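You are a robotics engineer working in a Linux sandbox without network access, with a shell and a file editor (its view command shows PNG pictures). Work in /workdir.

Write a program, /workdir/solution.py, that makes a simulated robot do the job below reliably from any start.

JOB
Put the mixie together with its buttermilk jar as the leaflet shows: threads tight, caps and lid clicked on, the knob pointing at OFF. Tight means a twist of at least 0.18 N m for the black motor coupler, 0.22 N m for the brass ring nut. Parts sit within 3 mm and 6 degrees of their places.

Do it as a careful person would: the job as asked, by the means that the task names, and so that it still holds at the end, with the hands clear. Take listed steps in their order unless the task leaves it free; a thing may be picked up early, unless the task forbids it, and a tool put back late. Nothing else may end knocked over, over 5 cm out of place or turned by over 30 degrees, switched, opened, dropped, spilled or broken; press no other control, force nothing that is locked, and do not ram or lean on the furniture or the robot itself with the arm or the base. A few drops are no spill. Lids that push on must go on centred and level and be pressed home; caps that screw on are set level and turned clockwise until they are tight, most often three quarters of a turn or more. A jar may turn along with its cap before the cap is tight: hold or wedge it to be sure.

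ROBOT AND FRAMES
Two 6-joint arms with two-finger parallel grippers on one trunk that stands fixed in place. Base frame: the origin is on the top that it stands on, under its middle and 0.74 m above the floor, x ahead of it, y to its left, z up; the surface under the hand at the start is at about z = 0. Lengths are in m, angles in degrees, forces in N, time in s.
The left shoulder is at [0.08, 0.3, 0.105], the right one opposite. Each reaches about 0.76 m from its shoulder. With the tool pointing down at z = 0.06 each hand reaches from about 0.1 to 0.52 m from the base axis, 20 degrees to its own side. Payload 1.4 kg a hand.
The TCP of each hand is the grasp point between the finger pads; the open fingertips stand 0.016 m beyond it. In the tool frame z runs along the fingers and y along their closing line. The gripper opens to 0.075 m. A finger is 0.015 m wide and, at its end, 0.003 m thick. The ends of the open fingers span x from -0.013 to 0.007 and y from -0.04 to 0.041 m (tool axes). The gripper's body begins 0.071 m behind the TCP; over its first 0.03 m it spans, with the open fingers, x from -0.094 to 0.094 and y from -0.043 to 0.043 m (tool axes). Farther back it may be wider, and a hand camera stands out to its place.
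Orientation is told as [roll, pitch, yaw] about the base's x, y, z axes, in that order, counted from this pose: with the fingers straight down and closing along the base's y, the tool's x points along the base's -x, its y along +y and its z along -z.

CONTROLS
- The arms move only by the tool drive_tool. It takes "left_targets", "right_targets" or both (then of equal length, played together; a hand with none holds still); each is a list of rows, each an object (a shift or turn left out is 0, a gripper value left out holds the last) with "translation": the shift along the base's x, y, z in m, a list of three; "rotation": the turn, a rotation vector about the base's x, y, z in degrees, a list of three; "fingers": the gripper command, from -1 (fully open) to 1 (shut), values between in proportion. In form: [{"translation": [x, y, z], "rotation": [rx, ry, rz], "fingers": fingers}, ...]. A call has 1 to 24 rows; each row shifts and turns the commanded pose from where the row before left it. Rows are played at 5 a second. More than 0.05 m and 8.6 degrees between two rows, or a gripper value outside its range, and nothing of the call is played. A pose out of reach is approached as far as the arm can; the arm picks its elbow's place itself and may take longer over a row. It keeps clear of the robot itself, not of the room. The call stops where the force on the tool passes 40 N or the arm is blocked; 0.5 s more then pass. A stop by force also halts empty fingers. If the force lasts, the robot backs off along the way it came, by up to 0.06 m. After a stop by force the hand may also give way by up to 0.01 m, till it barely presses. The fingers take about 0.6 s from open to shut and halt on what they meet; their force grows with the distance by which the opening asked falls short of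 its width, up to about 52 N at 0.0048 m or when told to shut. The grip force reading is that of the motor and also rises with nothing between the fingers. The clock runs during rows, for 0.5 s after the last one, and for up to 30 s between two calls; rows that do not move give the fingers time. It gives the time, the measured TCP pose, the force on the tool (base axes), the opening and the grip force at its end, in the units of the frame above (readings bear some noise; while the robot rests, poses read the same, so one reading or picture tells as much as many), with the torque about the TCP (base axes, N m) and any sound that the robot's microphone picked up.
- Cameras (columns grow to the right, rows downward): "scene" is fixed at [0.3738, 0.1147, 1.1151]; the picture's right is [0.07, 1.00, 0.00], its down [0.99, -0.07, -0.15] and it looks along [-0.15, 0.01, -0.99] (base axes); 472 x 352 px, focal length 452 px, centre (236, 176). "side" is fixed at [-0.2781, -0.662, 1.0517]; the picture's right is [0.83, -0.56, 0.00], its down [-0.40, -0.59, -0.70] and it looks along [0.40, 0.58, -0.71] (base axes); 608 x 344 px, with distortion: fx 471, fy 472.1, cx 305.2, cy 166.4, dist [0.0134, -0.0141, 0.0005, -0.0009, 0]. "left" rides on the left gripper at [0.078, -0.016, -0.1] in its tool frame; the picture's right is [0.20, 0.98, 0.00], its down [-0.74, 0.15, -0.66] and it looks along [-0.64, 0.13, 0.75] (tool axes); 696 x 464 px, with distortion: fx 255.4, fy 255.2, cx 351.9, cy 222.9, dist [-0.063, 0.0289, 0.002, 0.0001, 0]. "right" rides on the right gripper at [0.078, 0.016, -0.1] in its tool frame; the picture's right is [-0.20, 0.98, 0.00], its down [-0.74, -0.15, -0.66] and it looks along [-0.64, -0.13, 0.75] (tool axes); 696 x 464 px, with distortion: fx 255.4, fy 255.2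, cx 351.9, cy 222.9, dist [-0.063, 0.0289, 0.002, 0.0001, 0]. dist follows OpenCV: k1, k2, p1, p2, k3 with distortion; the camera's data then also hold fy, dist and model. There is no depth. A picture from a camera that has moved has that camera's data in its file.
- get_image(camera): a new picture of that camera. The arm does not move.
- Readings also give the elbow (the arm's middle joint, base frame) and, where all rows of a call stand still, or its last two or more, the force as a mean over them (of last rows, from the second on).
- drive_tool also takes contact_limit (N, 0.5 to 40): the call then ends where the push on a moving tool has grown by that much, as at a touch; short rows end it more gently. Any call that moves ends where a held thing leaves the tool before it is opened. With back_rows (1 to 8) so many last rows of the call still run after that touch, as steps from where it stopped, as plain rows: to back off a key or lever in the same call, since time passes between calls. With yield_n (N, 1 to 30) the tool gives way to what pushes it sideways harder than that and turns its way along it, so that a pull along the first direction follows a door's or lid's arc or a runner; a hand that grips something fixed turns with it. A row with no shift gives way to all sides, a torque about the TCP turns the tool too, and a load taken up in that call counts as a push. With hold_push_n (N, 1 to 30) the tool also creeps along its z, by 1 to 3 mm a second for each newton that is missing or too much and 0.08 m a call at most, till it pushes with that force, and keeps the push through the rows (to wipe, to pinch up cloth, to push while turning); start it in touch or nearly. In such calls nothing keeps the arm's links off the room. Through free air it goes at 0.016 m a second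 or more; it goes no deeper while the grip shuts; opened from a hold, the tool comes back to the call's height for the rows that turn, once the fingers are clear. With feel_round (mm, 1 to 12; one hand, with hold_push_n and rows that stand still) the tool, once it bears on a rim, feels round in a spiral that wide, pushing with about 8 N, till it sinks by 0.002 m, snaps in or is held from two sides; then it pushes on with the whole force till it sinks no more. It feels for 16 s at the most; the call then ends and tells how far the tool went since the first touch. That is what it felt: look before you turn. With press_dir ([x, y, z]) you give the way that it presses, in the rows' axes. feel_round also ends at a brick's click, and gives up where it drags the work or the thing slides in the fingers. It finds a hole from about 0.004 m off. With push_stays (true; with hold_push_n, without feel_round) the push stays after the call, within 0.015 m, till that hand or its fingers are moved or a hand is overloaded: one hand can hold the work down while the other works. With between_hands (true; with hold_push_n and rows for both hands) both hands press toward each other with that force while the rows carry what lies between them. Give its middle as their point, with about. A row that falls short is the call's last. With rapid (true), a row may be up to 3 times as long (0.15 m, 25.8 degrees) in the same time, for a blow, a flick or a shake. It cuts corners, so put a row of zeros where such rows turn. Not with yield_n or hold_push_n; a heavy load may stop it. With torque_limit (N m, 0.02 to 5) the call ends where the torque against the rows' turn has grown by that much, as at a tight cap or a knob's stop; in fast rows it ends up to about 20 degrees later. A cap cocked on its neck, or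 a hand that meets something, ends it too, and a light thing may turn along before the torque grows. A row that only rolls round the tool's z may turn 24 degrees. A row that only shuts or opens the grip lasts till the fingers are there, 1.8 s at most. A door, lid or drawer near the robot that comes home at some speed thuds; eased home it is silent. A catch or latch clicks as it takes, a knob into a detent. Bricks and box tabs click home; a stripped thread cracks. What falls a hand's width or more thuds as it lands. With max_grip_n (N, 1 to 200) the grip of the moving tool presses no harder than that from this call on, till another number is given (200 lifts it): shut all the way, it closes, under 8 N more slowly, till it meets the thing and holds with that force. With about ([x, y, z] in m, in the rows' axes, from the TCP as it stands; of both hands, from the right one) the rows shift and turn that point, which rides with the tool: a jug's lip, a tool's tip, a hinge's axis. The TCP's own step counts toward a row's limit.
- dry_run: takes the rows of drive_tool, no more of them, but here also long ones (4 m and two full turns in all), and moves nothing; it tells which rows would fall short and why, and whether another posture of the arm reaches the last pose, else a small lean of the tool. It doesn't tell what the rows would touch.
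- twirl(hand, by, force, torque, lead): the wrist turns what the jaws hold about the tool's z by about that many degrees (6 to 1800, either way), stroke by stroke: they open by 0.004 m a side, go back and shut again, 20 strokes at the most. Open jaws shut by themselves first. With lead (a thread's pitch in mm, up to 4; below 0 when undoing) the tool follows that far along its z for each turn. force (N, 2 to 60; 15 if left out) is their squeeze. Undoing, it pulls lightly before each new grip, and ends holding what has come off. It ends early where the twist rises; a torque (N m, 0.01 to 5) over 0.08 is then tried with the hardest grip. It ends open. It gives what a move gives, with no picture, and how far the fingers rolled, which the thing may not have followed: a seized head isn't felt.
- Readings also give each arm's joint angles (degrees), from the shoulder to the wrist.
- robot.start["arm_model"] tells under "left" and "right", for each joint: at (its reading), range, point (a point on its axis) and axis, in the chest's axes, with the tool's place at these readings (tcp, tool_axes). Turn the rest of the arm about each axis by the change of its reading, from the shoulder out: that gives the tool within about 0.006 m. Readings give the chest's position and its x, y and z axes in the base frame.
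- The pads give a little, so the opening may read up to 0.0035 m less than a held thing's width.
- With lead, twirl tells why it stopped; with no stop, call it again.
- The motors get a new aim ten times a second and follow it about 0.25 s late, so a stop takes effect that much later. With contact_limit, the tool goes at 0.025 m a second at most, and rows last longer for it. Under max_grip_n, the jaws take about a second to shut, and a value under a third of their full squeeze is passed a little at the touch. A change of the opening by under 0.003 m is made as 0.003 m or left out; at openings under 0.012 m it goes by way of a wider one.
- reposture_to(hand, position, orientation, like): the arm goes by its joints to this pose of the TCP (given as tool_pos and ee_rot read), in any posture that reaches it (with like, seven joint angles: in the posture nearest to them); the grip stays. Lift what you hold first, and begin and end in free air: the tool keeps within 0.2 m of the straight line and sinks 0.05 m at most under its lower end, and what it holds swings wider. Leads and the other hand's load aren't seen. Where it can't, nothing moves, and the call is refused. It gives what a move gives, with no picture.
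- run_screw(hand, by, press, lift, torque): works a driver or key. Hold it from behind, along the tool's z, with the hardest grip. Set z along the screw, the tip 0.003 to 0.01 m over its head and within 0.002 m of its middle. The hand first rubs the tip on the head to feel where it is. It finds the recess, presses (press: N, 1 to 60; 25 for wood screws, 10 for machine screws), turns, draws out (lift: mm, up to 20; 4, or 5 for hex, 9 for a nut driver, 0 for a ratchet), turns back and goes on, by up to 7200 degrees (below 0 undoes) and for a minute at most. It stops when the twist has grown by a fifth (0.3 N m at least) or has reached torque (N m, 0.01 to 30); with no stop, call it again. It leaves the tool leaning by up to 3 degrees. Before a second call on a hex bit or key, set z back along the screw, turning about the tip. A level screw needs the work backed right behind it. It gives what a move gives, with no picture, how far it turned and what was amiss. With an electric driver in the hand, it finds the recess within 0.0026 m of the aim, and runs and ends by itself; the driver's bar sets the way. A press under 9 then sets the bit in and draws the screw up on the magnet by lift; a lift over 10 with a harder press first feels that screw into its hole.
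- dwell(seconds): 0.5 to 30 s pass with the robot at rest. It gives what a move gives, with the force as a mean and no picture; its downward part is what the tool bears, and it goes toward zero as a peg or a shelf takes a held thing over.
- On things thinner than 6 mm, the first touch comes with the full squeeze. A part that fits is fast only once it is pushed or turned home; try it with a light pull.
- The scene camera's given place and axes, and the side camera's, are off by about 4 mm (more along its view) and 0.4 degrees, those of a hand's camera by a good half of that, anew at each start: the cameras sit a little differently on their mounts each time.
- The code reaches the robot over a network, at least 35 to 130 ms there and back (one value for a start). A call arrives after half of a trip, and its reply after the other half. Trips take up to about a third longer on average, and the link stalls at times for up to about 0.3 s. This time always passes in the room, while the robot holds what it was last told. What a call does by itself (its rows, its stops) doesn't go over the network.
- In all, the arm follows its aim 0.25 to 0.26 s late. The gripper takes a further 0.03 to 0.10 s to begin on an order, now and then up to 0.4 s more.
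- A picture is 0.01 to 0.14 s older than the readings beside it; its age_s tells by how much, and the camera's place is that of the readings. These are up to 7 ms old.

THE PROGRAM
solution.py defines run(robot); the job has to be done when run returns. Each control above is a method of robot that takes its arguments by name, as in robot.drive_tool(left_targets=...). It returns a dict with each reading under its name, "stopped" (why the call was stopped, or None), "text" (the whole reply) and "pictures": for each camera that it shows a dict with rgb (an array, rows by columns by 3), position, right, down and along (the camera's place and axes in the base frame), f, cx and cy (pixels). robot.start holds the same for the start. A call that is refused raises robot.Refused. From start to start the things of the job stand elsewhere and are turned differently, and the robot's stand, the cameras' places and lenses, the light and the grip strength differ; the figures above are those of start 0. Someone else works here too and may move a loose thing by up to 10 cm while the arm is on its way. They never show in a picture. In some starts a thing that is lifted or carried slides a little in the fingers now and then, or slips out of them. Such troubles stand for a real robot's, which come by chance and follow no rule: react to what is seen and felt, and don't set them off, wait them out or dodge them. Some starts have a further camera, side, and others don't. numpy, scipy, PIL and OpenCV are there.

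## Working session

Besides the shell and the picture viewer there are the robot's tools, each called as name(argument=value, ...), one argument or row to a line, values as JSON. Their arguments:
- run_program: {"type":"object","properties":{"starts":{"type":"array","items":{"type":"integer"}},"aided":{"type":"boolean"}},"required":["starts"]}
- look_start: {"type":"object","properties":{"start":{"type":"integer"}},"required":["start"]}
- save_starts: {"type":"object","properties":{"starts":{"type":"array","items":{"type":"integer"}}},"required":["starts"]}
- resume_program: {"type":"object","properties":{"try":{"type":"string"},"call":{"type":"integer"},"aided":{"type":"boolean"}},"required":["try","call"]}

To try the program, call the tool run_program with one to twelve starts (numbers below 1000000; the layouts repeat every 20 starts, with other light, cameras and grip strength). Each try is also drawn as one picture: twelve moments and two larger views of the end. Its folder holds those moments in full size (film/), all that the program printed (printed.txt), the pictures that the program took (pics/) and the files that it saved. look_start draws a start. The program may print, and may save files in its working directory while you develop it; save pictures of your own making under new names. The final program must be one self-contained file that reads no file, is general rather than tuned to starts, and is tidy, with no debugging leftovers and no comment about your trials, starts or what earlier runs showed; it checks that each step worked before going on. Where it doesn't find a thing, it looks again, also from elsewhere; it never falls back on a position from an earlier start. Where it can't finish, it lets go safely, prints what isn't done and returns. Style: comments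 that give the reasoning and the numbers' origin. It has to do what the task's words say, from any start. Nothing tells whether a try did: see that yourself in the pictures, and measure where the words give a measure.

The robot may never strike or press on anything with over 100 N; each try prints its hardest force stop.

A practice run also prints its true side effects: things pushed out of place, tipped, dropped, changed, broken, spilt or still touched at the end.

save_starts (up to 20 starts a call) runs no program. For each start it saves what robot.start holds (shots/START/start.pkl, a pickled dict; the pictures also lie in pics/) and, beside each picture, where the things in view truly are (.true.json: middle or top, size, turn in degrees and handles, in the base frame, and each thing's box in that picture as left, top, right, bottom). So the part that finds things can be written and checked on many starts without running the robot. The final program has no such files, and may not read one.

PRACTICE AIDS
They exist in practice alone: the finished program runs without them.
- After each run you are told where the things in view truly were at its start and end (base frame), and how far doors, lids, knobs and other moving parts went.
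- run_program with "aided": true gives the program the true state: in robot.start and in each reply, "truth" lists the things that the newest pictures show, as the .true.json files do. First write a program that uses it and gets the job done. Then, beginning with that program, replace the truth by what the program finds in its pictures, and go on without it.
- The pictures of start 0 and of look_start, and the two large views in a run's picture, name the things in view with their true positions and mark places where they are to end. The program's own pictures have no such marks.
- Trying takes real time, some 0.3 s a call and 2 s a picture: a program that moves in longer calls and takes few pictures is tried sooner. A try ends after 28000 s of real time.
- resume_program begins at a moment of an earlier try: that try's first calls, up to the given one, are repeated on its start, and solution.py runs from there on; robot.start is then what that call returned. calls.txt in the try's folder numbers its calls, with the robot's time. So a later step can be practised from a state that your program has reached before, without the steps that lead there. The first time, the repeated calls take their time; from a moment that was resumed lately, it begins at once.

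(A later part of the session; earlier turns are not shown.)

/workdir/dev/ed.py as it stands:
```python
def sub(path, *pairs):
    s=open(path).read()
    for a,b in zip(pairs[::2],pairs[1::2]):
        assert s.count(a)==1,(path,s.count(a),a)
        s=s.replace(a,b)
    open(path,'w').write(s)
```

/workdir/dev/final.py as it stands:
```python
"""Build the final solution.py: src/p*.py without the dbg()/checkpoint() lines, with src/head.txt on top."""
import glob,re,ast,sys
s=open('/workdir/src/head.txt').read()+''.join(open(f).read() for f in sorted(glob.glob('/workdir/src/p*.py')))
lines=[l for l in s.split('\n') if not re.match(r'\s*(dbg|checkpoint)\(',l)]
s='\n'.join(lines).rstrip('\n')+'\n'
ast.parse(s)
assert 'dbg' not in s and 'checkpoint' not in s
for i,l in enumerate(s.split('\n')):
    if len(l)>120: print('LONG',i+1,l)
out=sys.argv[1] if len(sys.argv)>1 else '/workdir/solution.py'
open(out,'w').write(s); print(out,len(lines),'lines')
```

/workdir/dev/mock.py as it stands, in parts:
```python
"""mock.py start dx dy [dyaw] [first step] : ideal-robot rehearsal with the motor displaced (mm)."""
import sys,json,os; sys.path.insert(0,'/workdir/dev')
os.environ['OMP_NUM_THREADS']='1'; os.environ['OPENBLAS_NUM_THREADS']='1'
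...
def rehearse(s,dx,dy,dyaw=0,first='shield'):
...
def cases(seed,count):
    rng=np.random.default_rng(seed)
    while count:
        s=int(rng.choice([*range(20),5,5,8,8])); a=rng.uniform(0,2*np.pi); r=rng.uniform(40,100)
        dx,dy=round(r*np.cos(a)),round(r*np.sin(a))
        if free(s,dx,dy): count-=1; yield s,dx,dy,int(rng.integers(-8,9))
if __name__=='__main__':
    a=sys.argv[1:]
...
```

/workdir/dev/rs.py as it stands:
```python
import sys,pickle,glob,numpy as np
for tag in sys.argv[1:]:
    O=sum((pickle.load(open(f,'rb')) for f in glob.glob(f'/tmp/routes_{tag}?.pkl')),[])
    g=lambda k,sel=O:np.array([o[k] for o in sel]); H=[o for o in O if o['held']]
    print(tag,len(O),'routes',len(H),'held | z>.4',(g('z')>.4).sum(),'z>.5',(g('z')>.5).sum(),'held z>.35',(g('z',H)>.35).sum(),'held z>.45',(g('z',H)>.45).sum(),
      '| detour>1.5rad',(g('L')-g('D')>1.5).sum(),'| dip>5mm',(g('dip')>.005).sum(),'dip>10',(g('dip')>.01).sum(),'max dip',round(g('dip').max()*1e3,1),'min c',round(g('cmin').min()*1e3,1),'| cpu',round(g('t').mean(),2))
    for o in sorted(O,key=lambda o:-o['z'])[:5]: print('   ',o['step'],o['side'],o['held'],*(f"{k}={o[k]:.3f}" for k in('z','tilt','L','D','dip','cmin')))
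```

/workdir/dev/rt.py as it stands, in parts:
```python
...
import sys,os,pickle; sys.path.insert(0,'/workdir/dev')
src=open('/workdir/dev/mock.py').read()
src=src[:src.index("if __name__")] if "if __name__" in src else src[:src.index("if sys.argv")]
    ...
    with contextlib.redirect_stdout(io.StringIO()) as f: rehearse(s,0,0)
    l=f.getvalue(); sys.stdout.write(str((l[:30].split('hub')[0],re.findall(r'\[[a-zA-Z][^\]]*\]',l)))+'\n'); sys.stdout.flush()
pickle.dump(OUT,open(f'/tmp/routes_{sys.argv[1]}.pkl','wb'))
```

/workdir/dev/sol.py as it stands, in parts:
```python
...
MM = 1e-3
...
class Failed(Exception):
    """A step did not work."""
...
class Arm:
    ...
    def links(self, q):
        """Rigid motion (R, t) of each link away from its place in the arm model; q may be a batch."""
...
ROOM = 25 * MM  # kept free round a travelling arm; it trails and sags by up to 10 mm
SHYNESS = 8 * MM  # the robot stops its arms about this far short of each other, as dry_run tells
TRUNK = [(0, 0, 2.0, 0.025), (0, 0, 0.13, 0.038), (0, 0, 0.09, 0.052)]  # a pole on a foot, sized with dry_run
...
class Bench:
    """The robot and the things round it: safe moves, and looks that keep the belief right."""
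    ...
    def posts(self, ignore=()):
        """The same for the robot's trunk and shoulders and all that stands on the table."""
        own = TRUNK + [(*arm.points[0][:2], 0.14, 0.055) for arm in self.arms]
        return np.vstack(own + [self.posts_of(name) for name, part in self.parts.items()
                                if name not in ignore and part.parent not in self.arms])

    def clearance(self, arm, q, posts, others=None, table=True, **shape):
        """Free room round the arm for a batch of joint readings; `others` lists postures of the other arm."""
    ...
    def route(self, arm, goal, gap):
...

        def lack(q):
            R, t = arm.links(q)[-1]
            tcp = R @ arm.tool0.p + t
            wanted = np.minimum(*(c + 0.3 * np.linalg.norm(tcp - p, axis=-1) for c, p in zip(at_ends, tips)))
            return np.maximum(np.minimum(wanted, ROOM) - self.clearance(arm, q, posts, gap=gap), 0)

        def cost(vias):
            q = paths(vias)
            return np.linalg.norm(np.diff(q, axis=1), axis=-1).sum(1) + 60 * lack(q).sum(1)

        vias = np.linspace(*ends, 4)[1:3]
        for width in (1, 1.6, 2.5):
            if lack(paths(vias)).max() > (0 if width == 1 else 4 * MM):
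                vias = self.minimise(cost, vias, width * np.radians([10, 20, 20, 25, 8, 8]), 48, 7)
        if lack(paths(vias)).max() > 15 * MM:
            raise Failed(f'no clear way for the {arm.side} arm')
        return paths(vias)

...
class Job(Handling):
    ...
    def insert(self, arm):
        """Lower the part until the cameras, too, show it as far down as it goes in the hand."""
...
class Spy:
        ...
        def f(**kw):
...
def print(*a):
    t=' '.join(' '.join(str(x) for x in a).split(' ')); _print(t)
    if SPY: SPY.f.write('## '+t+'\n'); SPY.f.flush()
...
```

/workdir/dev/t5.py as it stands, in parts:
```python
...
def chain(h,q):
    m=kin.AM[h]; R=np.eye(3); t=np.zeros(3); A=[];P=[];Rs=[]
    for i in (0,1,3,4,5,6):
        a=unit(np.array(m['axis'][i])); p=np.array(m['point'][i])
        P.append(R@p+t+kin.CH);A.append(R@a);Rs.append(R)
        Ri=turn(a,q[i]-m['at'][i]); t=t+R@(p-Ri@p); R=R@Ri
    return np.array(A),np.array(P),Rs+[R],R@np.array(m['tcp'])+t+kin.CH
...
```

```bash
cd /workdir && cat > dev/rt2.py <<'EOF'
import sys,os,pickle,re,inspect,textwrap; sys.path.insert(0,'/workdir/dev')
src=open('/workdir/dev/mock.py').read(); exec(src[:src.index("if __name__")])
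base=textwrap.dedent(inspect.getsource(Bench.route))
old="""        return np.linalg.norm(np.diff(q, axis=1), axis=-1).sum(1) + 60 * lack(q).sum(1)"""
assert old in base
VAR={'A':old,
'B':"""        steps = np.linalg.norm(np.gradient(q, axis=1), axis=-1)
        return (steps + 60 * lack(q) * np.maximum(steps / 0.05, 1)).sum(1)""",
'C':"""        steps = np.linalg.norm(np.gradient(q, axis=1), axis=-1)
        R, t = arm.links(q)[-1]
        top = (R @ arm.tool0.p + t)[..., 2].max(1)
        return (steps + 60 * lack(q) * np.maximum(steps / 0.05, 1)).sum(1) + 25 * np.maximum(top - max(0.3, tips[0][2], tips[1][2]), 0)""",
'D':"""        R, t = arm.links(q)[-1]
        top = (R @ arm.tool0.p + t)[..., 2].max(1)
        return np.linalg.norm(np.diff(q, axis=1), axis=-1).sum(1) + 60 * lack(q).sum(1) + 40 * np.maximum(top - max(0.3, tips[0][2], tips[1][2]), 0)"""}
F={}
for k,v in VAR.items():
    g=dict(vars(sol)); exec(base.replace(old,v),g); F[k]=g['route']
OUT={k:[] for k in F}
def stats(s,arm,goal,gap,f):
    t=time.process_time()
    try: q=f(s,arm,goal,gap)
    except Failed: return None,dict(step=s.now,side=arm.side[0],held=bool(arm.held),z=0,tilt=0,L=0,D=0,dip=.099,cmin=0,t=0)
    t=time.process_time()-t
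    fine=np.vstack([np.linspace(a,b,6)[:-1] for a,b in zip(q,q[1:])]+[q[-1:]])
    R,tt=arm.links(fine)[-1]; tcp=R@arm.tool0.p+tt; tz=(R@arm.tool0.R)[:,2,2]; c=s.clearance(arm,fine,s.posts(),gap=gap)
    return q,dict(step=s.now,side=arm.side[0],held=bool(arm.held),z=tcp[:,2].max(),tilt=np.degrees(np.arccos(-tz)).max(),
        L=np.linalg.norm(np.diff(q,axis=0),axis=1).sum(),D=np.linalg.norm(q[-1]-q[0]),dip=min(c[0],c[-1],ROOM)-c.min(),cmin=c.min(),t=t)
def route(s,arm,goal,gap):
    q,o=stats(s,arm,goal,gap,F['A'])
    if o['L']-o['D']>0.15 or q is None:
        for k in F:
            for rep in range(2): OUT[k].append(stats(s,arm,goal,gap,F[k])[1])
    if q is None: raise Failed('no clear way')
    return q
Bench.route=route
import io,contextlib
T0=time.time(); tag,seed=sys.argv[1],int(sys.argv[2])
for c in itertools.chain.from_iterable(zip([(s,0,0,0) for s in range(seed,20,2)]*3,cases(seed,30))):
    if time.time()-T0>500: break
    with contextlib.redirect_stdout(io.StringIO()) as f: rehearse(*c,'stopper')
    l=f.getvalue(); n=re.findall(r'\[[a-zA-Z][^\]]*\]',l)
    if n or not l.startswith('ok'): sys.stdout.write(str((l[:30].split('hub')[0],n))+'\n')
for k in F: pickle.dump(OUT[k],open(f'/tmp/routes_{k}{tag}.pkl','wb'))
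EOF
(timeout 575 python3 dev/rt2.py x 0 > /tmp/a.txt 2>&1 & timeout 575 python3 dev/rt2.py y 1 > /tmp/b.txt 2>&1; wait); cut -c1-200 /tmp/a.txt /tmp/b.txt; sed -i 's/\[:5\]/[:2]/' dev/rs.py; python3 dev/rs.py A B C D
```

```text
A 154 routes 52 held | z>.4 12 z>.5 3 held z>.35 10 held z>.45 4 | detour>1.5rad 0 | dip>5mm 2 dip>10 0 max dip 6.7 min c 7.5 | cpu 0.54
    knob l True z=0.669 tilt=131.991 L=3.221 D=2.034 dip=0.006 cmin=0.011
    knob l True z=0.545 tilt=105.027 L=3.377 D=2.386 dip=0.004 cmin=0.011
B 154 routes 52 held | z>.4 20 z>.5 4 held z>.35 10 held z>.45 5 | detour>1.5rad 1 | dip>5mm 2 dip>10 0 max dip 5.3 min c 7.5 | cpu 0.5
    knob l True z=0.774 tilt=147.869 L=3.921 D=1.695 dip=0.005 cmin=0.009
    knob l True z=0.588 tilt=121.135 L=3.082 D=1.843 dip=0.004 cmin=0.010
C 154 routes 52 held | z>.4 0 z>.5 0 held z>.35 0 held z>.45 0 | detour>1.5rad 0 | dip>5mm 5 dip>10 0 max dip 7.1 min c 7.5 | cpu 0.53
    knob l False z=0.384 tilt=62.530 L=1.800 D=1.163 dip=0.002 cmin=0.023
    knob l False z=0.354 tilt=52.478 L=1.824 D=1.134 dip=0.006 cmin=0.019
D 154 routes 52 held | z>.4 0 z>.5 0 held z>.35 0 held z>.45 0 | detour>1.5rad 1 | dip>5mm 2 dip>10 2 max dip 99.0 min c 0.0 | cpu 0.55
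    knob l False z=0.331 tilt=50.579 L=1.916 D=1.218 dip=0.003 cmin=0.022
    knob l False z=0.317 tilt=66.961 L=2.671 D=1.816 dip=0.004 cmin=0.021
```

```bash
cd /workdir && python3 - <<'EOF'
s=open('dev/rt2.py').read()
a=s.index("'B':"); b=s.index("F={}")
s=s[:a]+'''
'E':"""        R, t = arm.links(q)[-1]
        top = (R @ arm.tool0.p + t)[..., 2].max(1)
        return np.linalg.norm(np.diff(q, axis=1), axis=-1).sum(1) + 60 * lack(q).sum(1) + 25 * np.maximum(top - 0.35, 0)""",
'F':"""        steps = np.linalg.norm(np.gradient(q, axis=1), axis=-1)
        R, t = arm.links(q)[-1]
        top = (R @ arm.tool0.p + t)[..., 2].max(1)
        return (steps + 60 * lack(q) * np.maximum(steps / 0.05, 1)).sum(1) + 25 * np.maximum(top - 0.35, 0)"""}
'''+s[b:]
s=s.replace("if o['L']-o['D']>0.15 or q is None:","if arm.held and (o['L']-o['D']>0.15 or q is None):").replace("range(2): OUT","range(4): OUT").replace("rehearse(*c,'stopper')","rehearse(*c,'knob')").replace("cases(seed,30)","cases(seed+10,30)")
open('dev/rt2.py','w').write(s)
s=open('dev/rs.py').read()
s=s.replace("    for o in sorted(","    print('    cmin pct 0,5,25,50',np.percentile(g('cmin')*1e3,[0,5,25,50]).round(1),'no way',(g('dip')>.09).sum(),'max z',g('z').max().round(2),'max tilt',g('tilt').max().round())\n    for o in sorted(").replace('[:2]','[:0]')
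open('dev/rs.py','w').write(s)
EOF
rm /tmp/routes_[A-D]*; (timeout 575 python3 dev/rt2.py x 0 > /tmp/a.txt 2>&1 & timeout 575 python3 dev/rt2.py y 1 > /tmp/b.txt 2>&1; wait); cut -c1-200 /tmp/a.txt /tmp/b.txt; python3 dev/rs.py A E F
```

```text
A 176 routes 176 held | z>.4 39 z>.5 24 held z>.35 43 held z>.45 29 | detour>1.5rad 6 | dip>5mm 15 dip>10 0 max dip 9.3 min c -6.8 | cpu 0.85
    cmin pct 0,5,25,50 [-6.8  7.2 11.9 13.9] no way 0 max z 0.79 max tilt 159.0
E 176 routes 176 held | z>.4 0 z>.5 0 held z>.35 0 held z>.45 0 | detour>1.5rad 3 | dip>5mm 4 dip>10 1 max dip 13.9 min c -3.0 | cpu 0.85
    cmin pct 0,5,25,50 [-3.   7.5 13.5 14.4] no way 0 max z 0.35 max tilt 83.0
F 176 routes 176 held | z>.4 1 z>.5 0 held z>.35 8 held z>.45 0 | detour>1.5rad 12 | dip>5mm 1 dip>10 0 max dip 5.2 min c -2.0 | cpu 0.86
    cmin pct 0,5,25,50 [-2.   7.8 13.4 14.3] no way 0 max z 0.43 max tilt 83.0
```

```bash
cd /workdir && cp -r src old/src_060 && python3 - <<'EOF'
import sys; sys.path.insert(0,'dev')
from ed import sub
p='src/p5_bench.py'
sub(p,"""        def lack(q):
            R, t = arm.links(q)[-1]
            tcp = R @ arm.tool0.p + t
""","""        def places(q):
            R, t = arm.links(q)[-1]
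            return R @ arm.tool0.p + t

        def lack(q):
            tcp = places(q)
""")
sub(p,"""            return np.linalg.norm(np.diff(q, axis=1), axis=-1).sum(1) + 60 * lack(q).sum(1)
""","""            steps = np.linalg.norm(np.gradient(q, axis=1), axis=-1)  # room counts for more where they are long
            too_high = np.maximum(places(q)[..., 2].max(1) - CEILING, 0)
            return (steps + 60 * lack(q) * np.maximum(steps / 0.05, 1)).sum(1) + 25 * too_high
""")
sub(p,"""SHYNESS = 8 * MM""","""CEILING = 0.35  # 0.1 m over the finished mixie; a part that slipped out any higher would fall far
SHYNESS = 8 * MM""")
EOF
cat src/p*.py dev/harness.py > dev/sol.py
(python3 dev/rt.py newA 2 5 9 13 17 0 1 3 6 10 > /tmp/a.txt 2>&1; python3 dev/mock.py r 77 14 > /tmp/c.txt 2>&1) > /dev/null 2>&1 &
(python3 dev/rt.py newB 8 4 7 11 19 12 14 15 16 18 > /tmp/b.txt 2>&1; python3 dev/mock.py r 78 14 > /tmp/d.txt 2>&1) > /dev/null 2>&1 &
cat > solution.py <<'EOF'
def run(robot):
    s = robot.start
    skip = ('wrist_force', 'ft_torque', 'chest', 'elbow', 'mean force', 'grip_force')
    print(' | '.join(l for l in s['text'].split('\n') if not any(k in l.split(':')[0] for k in skip))[:1100])
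EOF
```

```text
(no output)
```

resume_program(
  try="060_start325",
  call=819,
)

```text
start 325: the program ran to its end; ended at 1417 s after 0 calls; force stops 0; side effects: mx knob is still touched; picture: runs/064_start325/film.png
truly, at the start (base frame, m): mixie motor middle [0.27, 0.007, 0.059], turned -95.0 degrees; grey drip shield middle [0.236, -0.159, 0.008], turned -92.0 degrees; jar spindle middle [0.231, -0.319, 0.042], turned -92.0 degrees; black jar foot middle [0.24, 0.357, 0.037], turned -92.0 degrees; red seal middle [0.217, 0.183, 0.015], turned -92.0 degrees; steel mixie jar middle [0.406, 0.321, 0.038], turned -92.0 degrees; orange spacer middle [0.307, 0.18, 0.016], turned -92.0 degrees; wavy whipper middle [0.323, -0.257, 0.01], turned -92.0 degrees; black motor coupler middle [0.234, -0.239, 0.014], turned -92.0 degrees; brass ring nut middle [0.326, -0.167, 0.01], turned -92.0 degrees; blue spindle cap middle [0.32, -0.347, 0.013], turned -92.0 degrees; white jar lid middle [0.435, -0.21, 0.018], turned -92.0 degrees; red lid stopper middle [0.435, -0.36, 0.015], turned -92.0 degrees; speed knob middle [0.402, 0.178, 0.013], turned -92.0 degrees; dark green tray middle [0.348, -0.268, 0.007], turned -92.0 degrees; teal tray middle [0.33, 0.28, 0.011], turned -92.0 degrees
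truly, at the end (base frame, m): mixie motor middle [0.215, 0.015, 0.059], turned -94.0 degrees; grey drip shield middle [0.246, 0.013, 0.104], turned -95.0 degrees; jar spindle middle [0.245, 0.013, 0.157], turned 13.0 degrees; black jar foot middle [0.244, 0.011, 0.133], turned 146.0 degrees; red seal middle [0.245, 0.014, 0.145], turned -127.0 degrees; steel mixie jar middle [0.243, -0.009, 0.182], turned -94.0 degrees; orange spacer middle [0.245, 0.013, 0.169], turned -125.0 degrees; wavy whipper middle [0.245, 0.013, 0.179], turned -42.0 degrees; blue spindle cap middle [0.245, 0.013, 0.194], turned -18.0 degrees; white jar lid middle [0.244, 0.012, 0.224], turned -45.0 degrees; red lid stopper middle [0.244, 0.012, 0.24], turned -20.0 degrees; speed knob middle [0.132, 0.023, 0.086], turned -96.0 degrees; dark green tray middle [0.348, -0.268, 0.007], turned -92.0 degrees; teal tray middle [0.33, 0.28, 0.011], turned -92.0 degrees
time: 1416.5 | left_tool_pos: [0.1194, 0.0075, 0.1068] | left_ee_rot: [2.7, -11.8, -128.6] | left_finger_gap: 0.0345 | left_joint angles: [80.8, 3.0, 0.0, 104.7, 62.3, 83.1, -46.9] | right_tool_pos: [0.0966, -0.1117, 0.0542] | right_ee_rot: [21.6, 28.0, -32.5] | right_finger_gap: 0.075 | right_joint angles: [38.1, -35.5, 0.0, 157.3, 44.4, 57.7, 80.0] | right hand out of reach, approached as far as the arm can: row 3 (row 3: the arm would meet the robot's body; short by 0.004 m and 1.0 degrees) | right joints allow a turn about the tool's z of: [0.0, -90.0]
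```

```bash
cd /workdir && python3 dev/final.py && for i in $(seq 55); do pgrep -f "dev/(rt|mock).py" >/dev/null || break; sleep 10; done; cat /tmp/a.txt /tmp/b.txt | sort | cut -c1-120 | tr '\n' ' '; echo; python3 dev/rs.py old new; cat /tmp/c.txt /tmp/d.txt | sed 's/ hub[^]]*\] [0-9]*s//; s/knob:[^ ]* [^ ]*//' | cut -c1-170; diff solution.py old/final_060.py; awk 'length>120' solution.py | wc -l
```

```text
/workdir/solution.py 2005 lines
('ok 0 0 0 0 ', []) ('ok 1 0 0 0 ', []) ('ok 10 0 0 0 ', []) ('ok 11 0 0 0 ', []) ('ok 12 0 0 0 ', []) ('ok 13 0 0 0 ', []) ('ok 14 0 0 0 ', []) ('ok 15 0 0 0 ', []) ('ok 16 0 0 0 ', []) ('ok 17 0 0 0 ', []) ('ok 18 0 0 0 ', []) ('ok 19 0 0 0 ', []) ('ok 2 0 0 0 ', []) ('ok 3 0 0 0 ', []) ('ok 4 0 0 0 ', []) ('ok 5 0 0 0 ', []) ('ok 6 0 0 0 ', []) ('ok 7 0 0 0 ', []) ('ok 8 0 0 0 ', []) ('ok 9 0 0 0 ', []) 
old 658 routes 137 held | z>.4 1 z>.5 0 held z>.35 2 held z>.45 0 | detour>1.5rad 0 | dip>5mm 0 dip>10 0 max dip 3.9 min c 7.5 | cpu 0.28
    cmin pct 0,5,25,50 [ 7.5 20.1 24.2 26.5] no way 0 max z 0.44 max tilt 83.0
new 1319 routes 276 held | z>.4 0 z>.5 0 held z>.35 0 held z>.45 0 | detour>1.5rad 0 | dip>5mm 0 dip>10 0 max dip 2.1 min c 7.5 | cpu 0.33
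    cmin pct 0,5,25,50 [ 7.5 20.  24.3 26.7] no way 0 max z 0.37 max tilt 68.0
ok 1 -52 -17 5  || 
ok 8 -38 -29 5  || nut/ownr-1@travel<set_down
ok 4 49 79 4  || 
ok 4 -33 52 -6  || 
ok 7 38 34 -2  || 
ok 13 56 29 4  || 
ok 10 -44 11 -8  || 
ok 10 -75 29 5  || 
ok 8 59 34 8  || 
ok 7 62 29 -1  || 
ok 5 61 -33 -8  || 
ok 14 78 19 -7  || 
ok 16 84 -23 5  || 
ok 5 54 10 5  || 
ok 17 61 -36 -1  || 
ok 4 -52 53 6  || 
ok 4 50 43 7  || 
ok 7 -57 -7 7  || 
ok 19 -77 9 0  || 
ok 16 -89 15 7  || 
ok 18 -84 -22 -4  || 
ok 19 -69 -18 2  || 
ok 17 -2 47 2  || 
ok 8 -55 33 -8  || 
ok 4 -26 68 6  || 
ok 10 -33 62 4  || 
ok 4 -89 26 -2  || 
ok 3 -34 28 -1  || 
948d947
< CEILING = 0.35  # 0.1 m over the finished mixie; a part that slipped out any higher would fall far
1162,1165d1160
<         def places(q):
<             R, t = arm.links(q)[-1]
<             return R @ arm.tool0.p + t
< 
1167c1162,1163
<             tcp = places(q)
---
>             R, t = arm.links(q)[-1]
>             tcp = R @ arm.tool0.p + t
1173,1175c1169
<             steps = np.linalg.norm(np.gradient(q, axis=1), axis=-1)  # room counts for more where they are long
<             too_high = np.maximum(places(q)[..., 2].max(1) - CEILING, 0)
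<             return (steps + 60 * lack(q) * np.maximum(steps / 0.05, 1)).sum(1) + 25 * too_high
---
>             return np.linalg.norm(np.diff(q, axis=1), axis=-1).sum(1) + 60 * lack(q).sum(1)
0
```

```bash
cd /workdir && cp solution.py old/final_065.py
```

```text
(no output)
```

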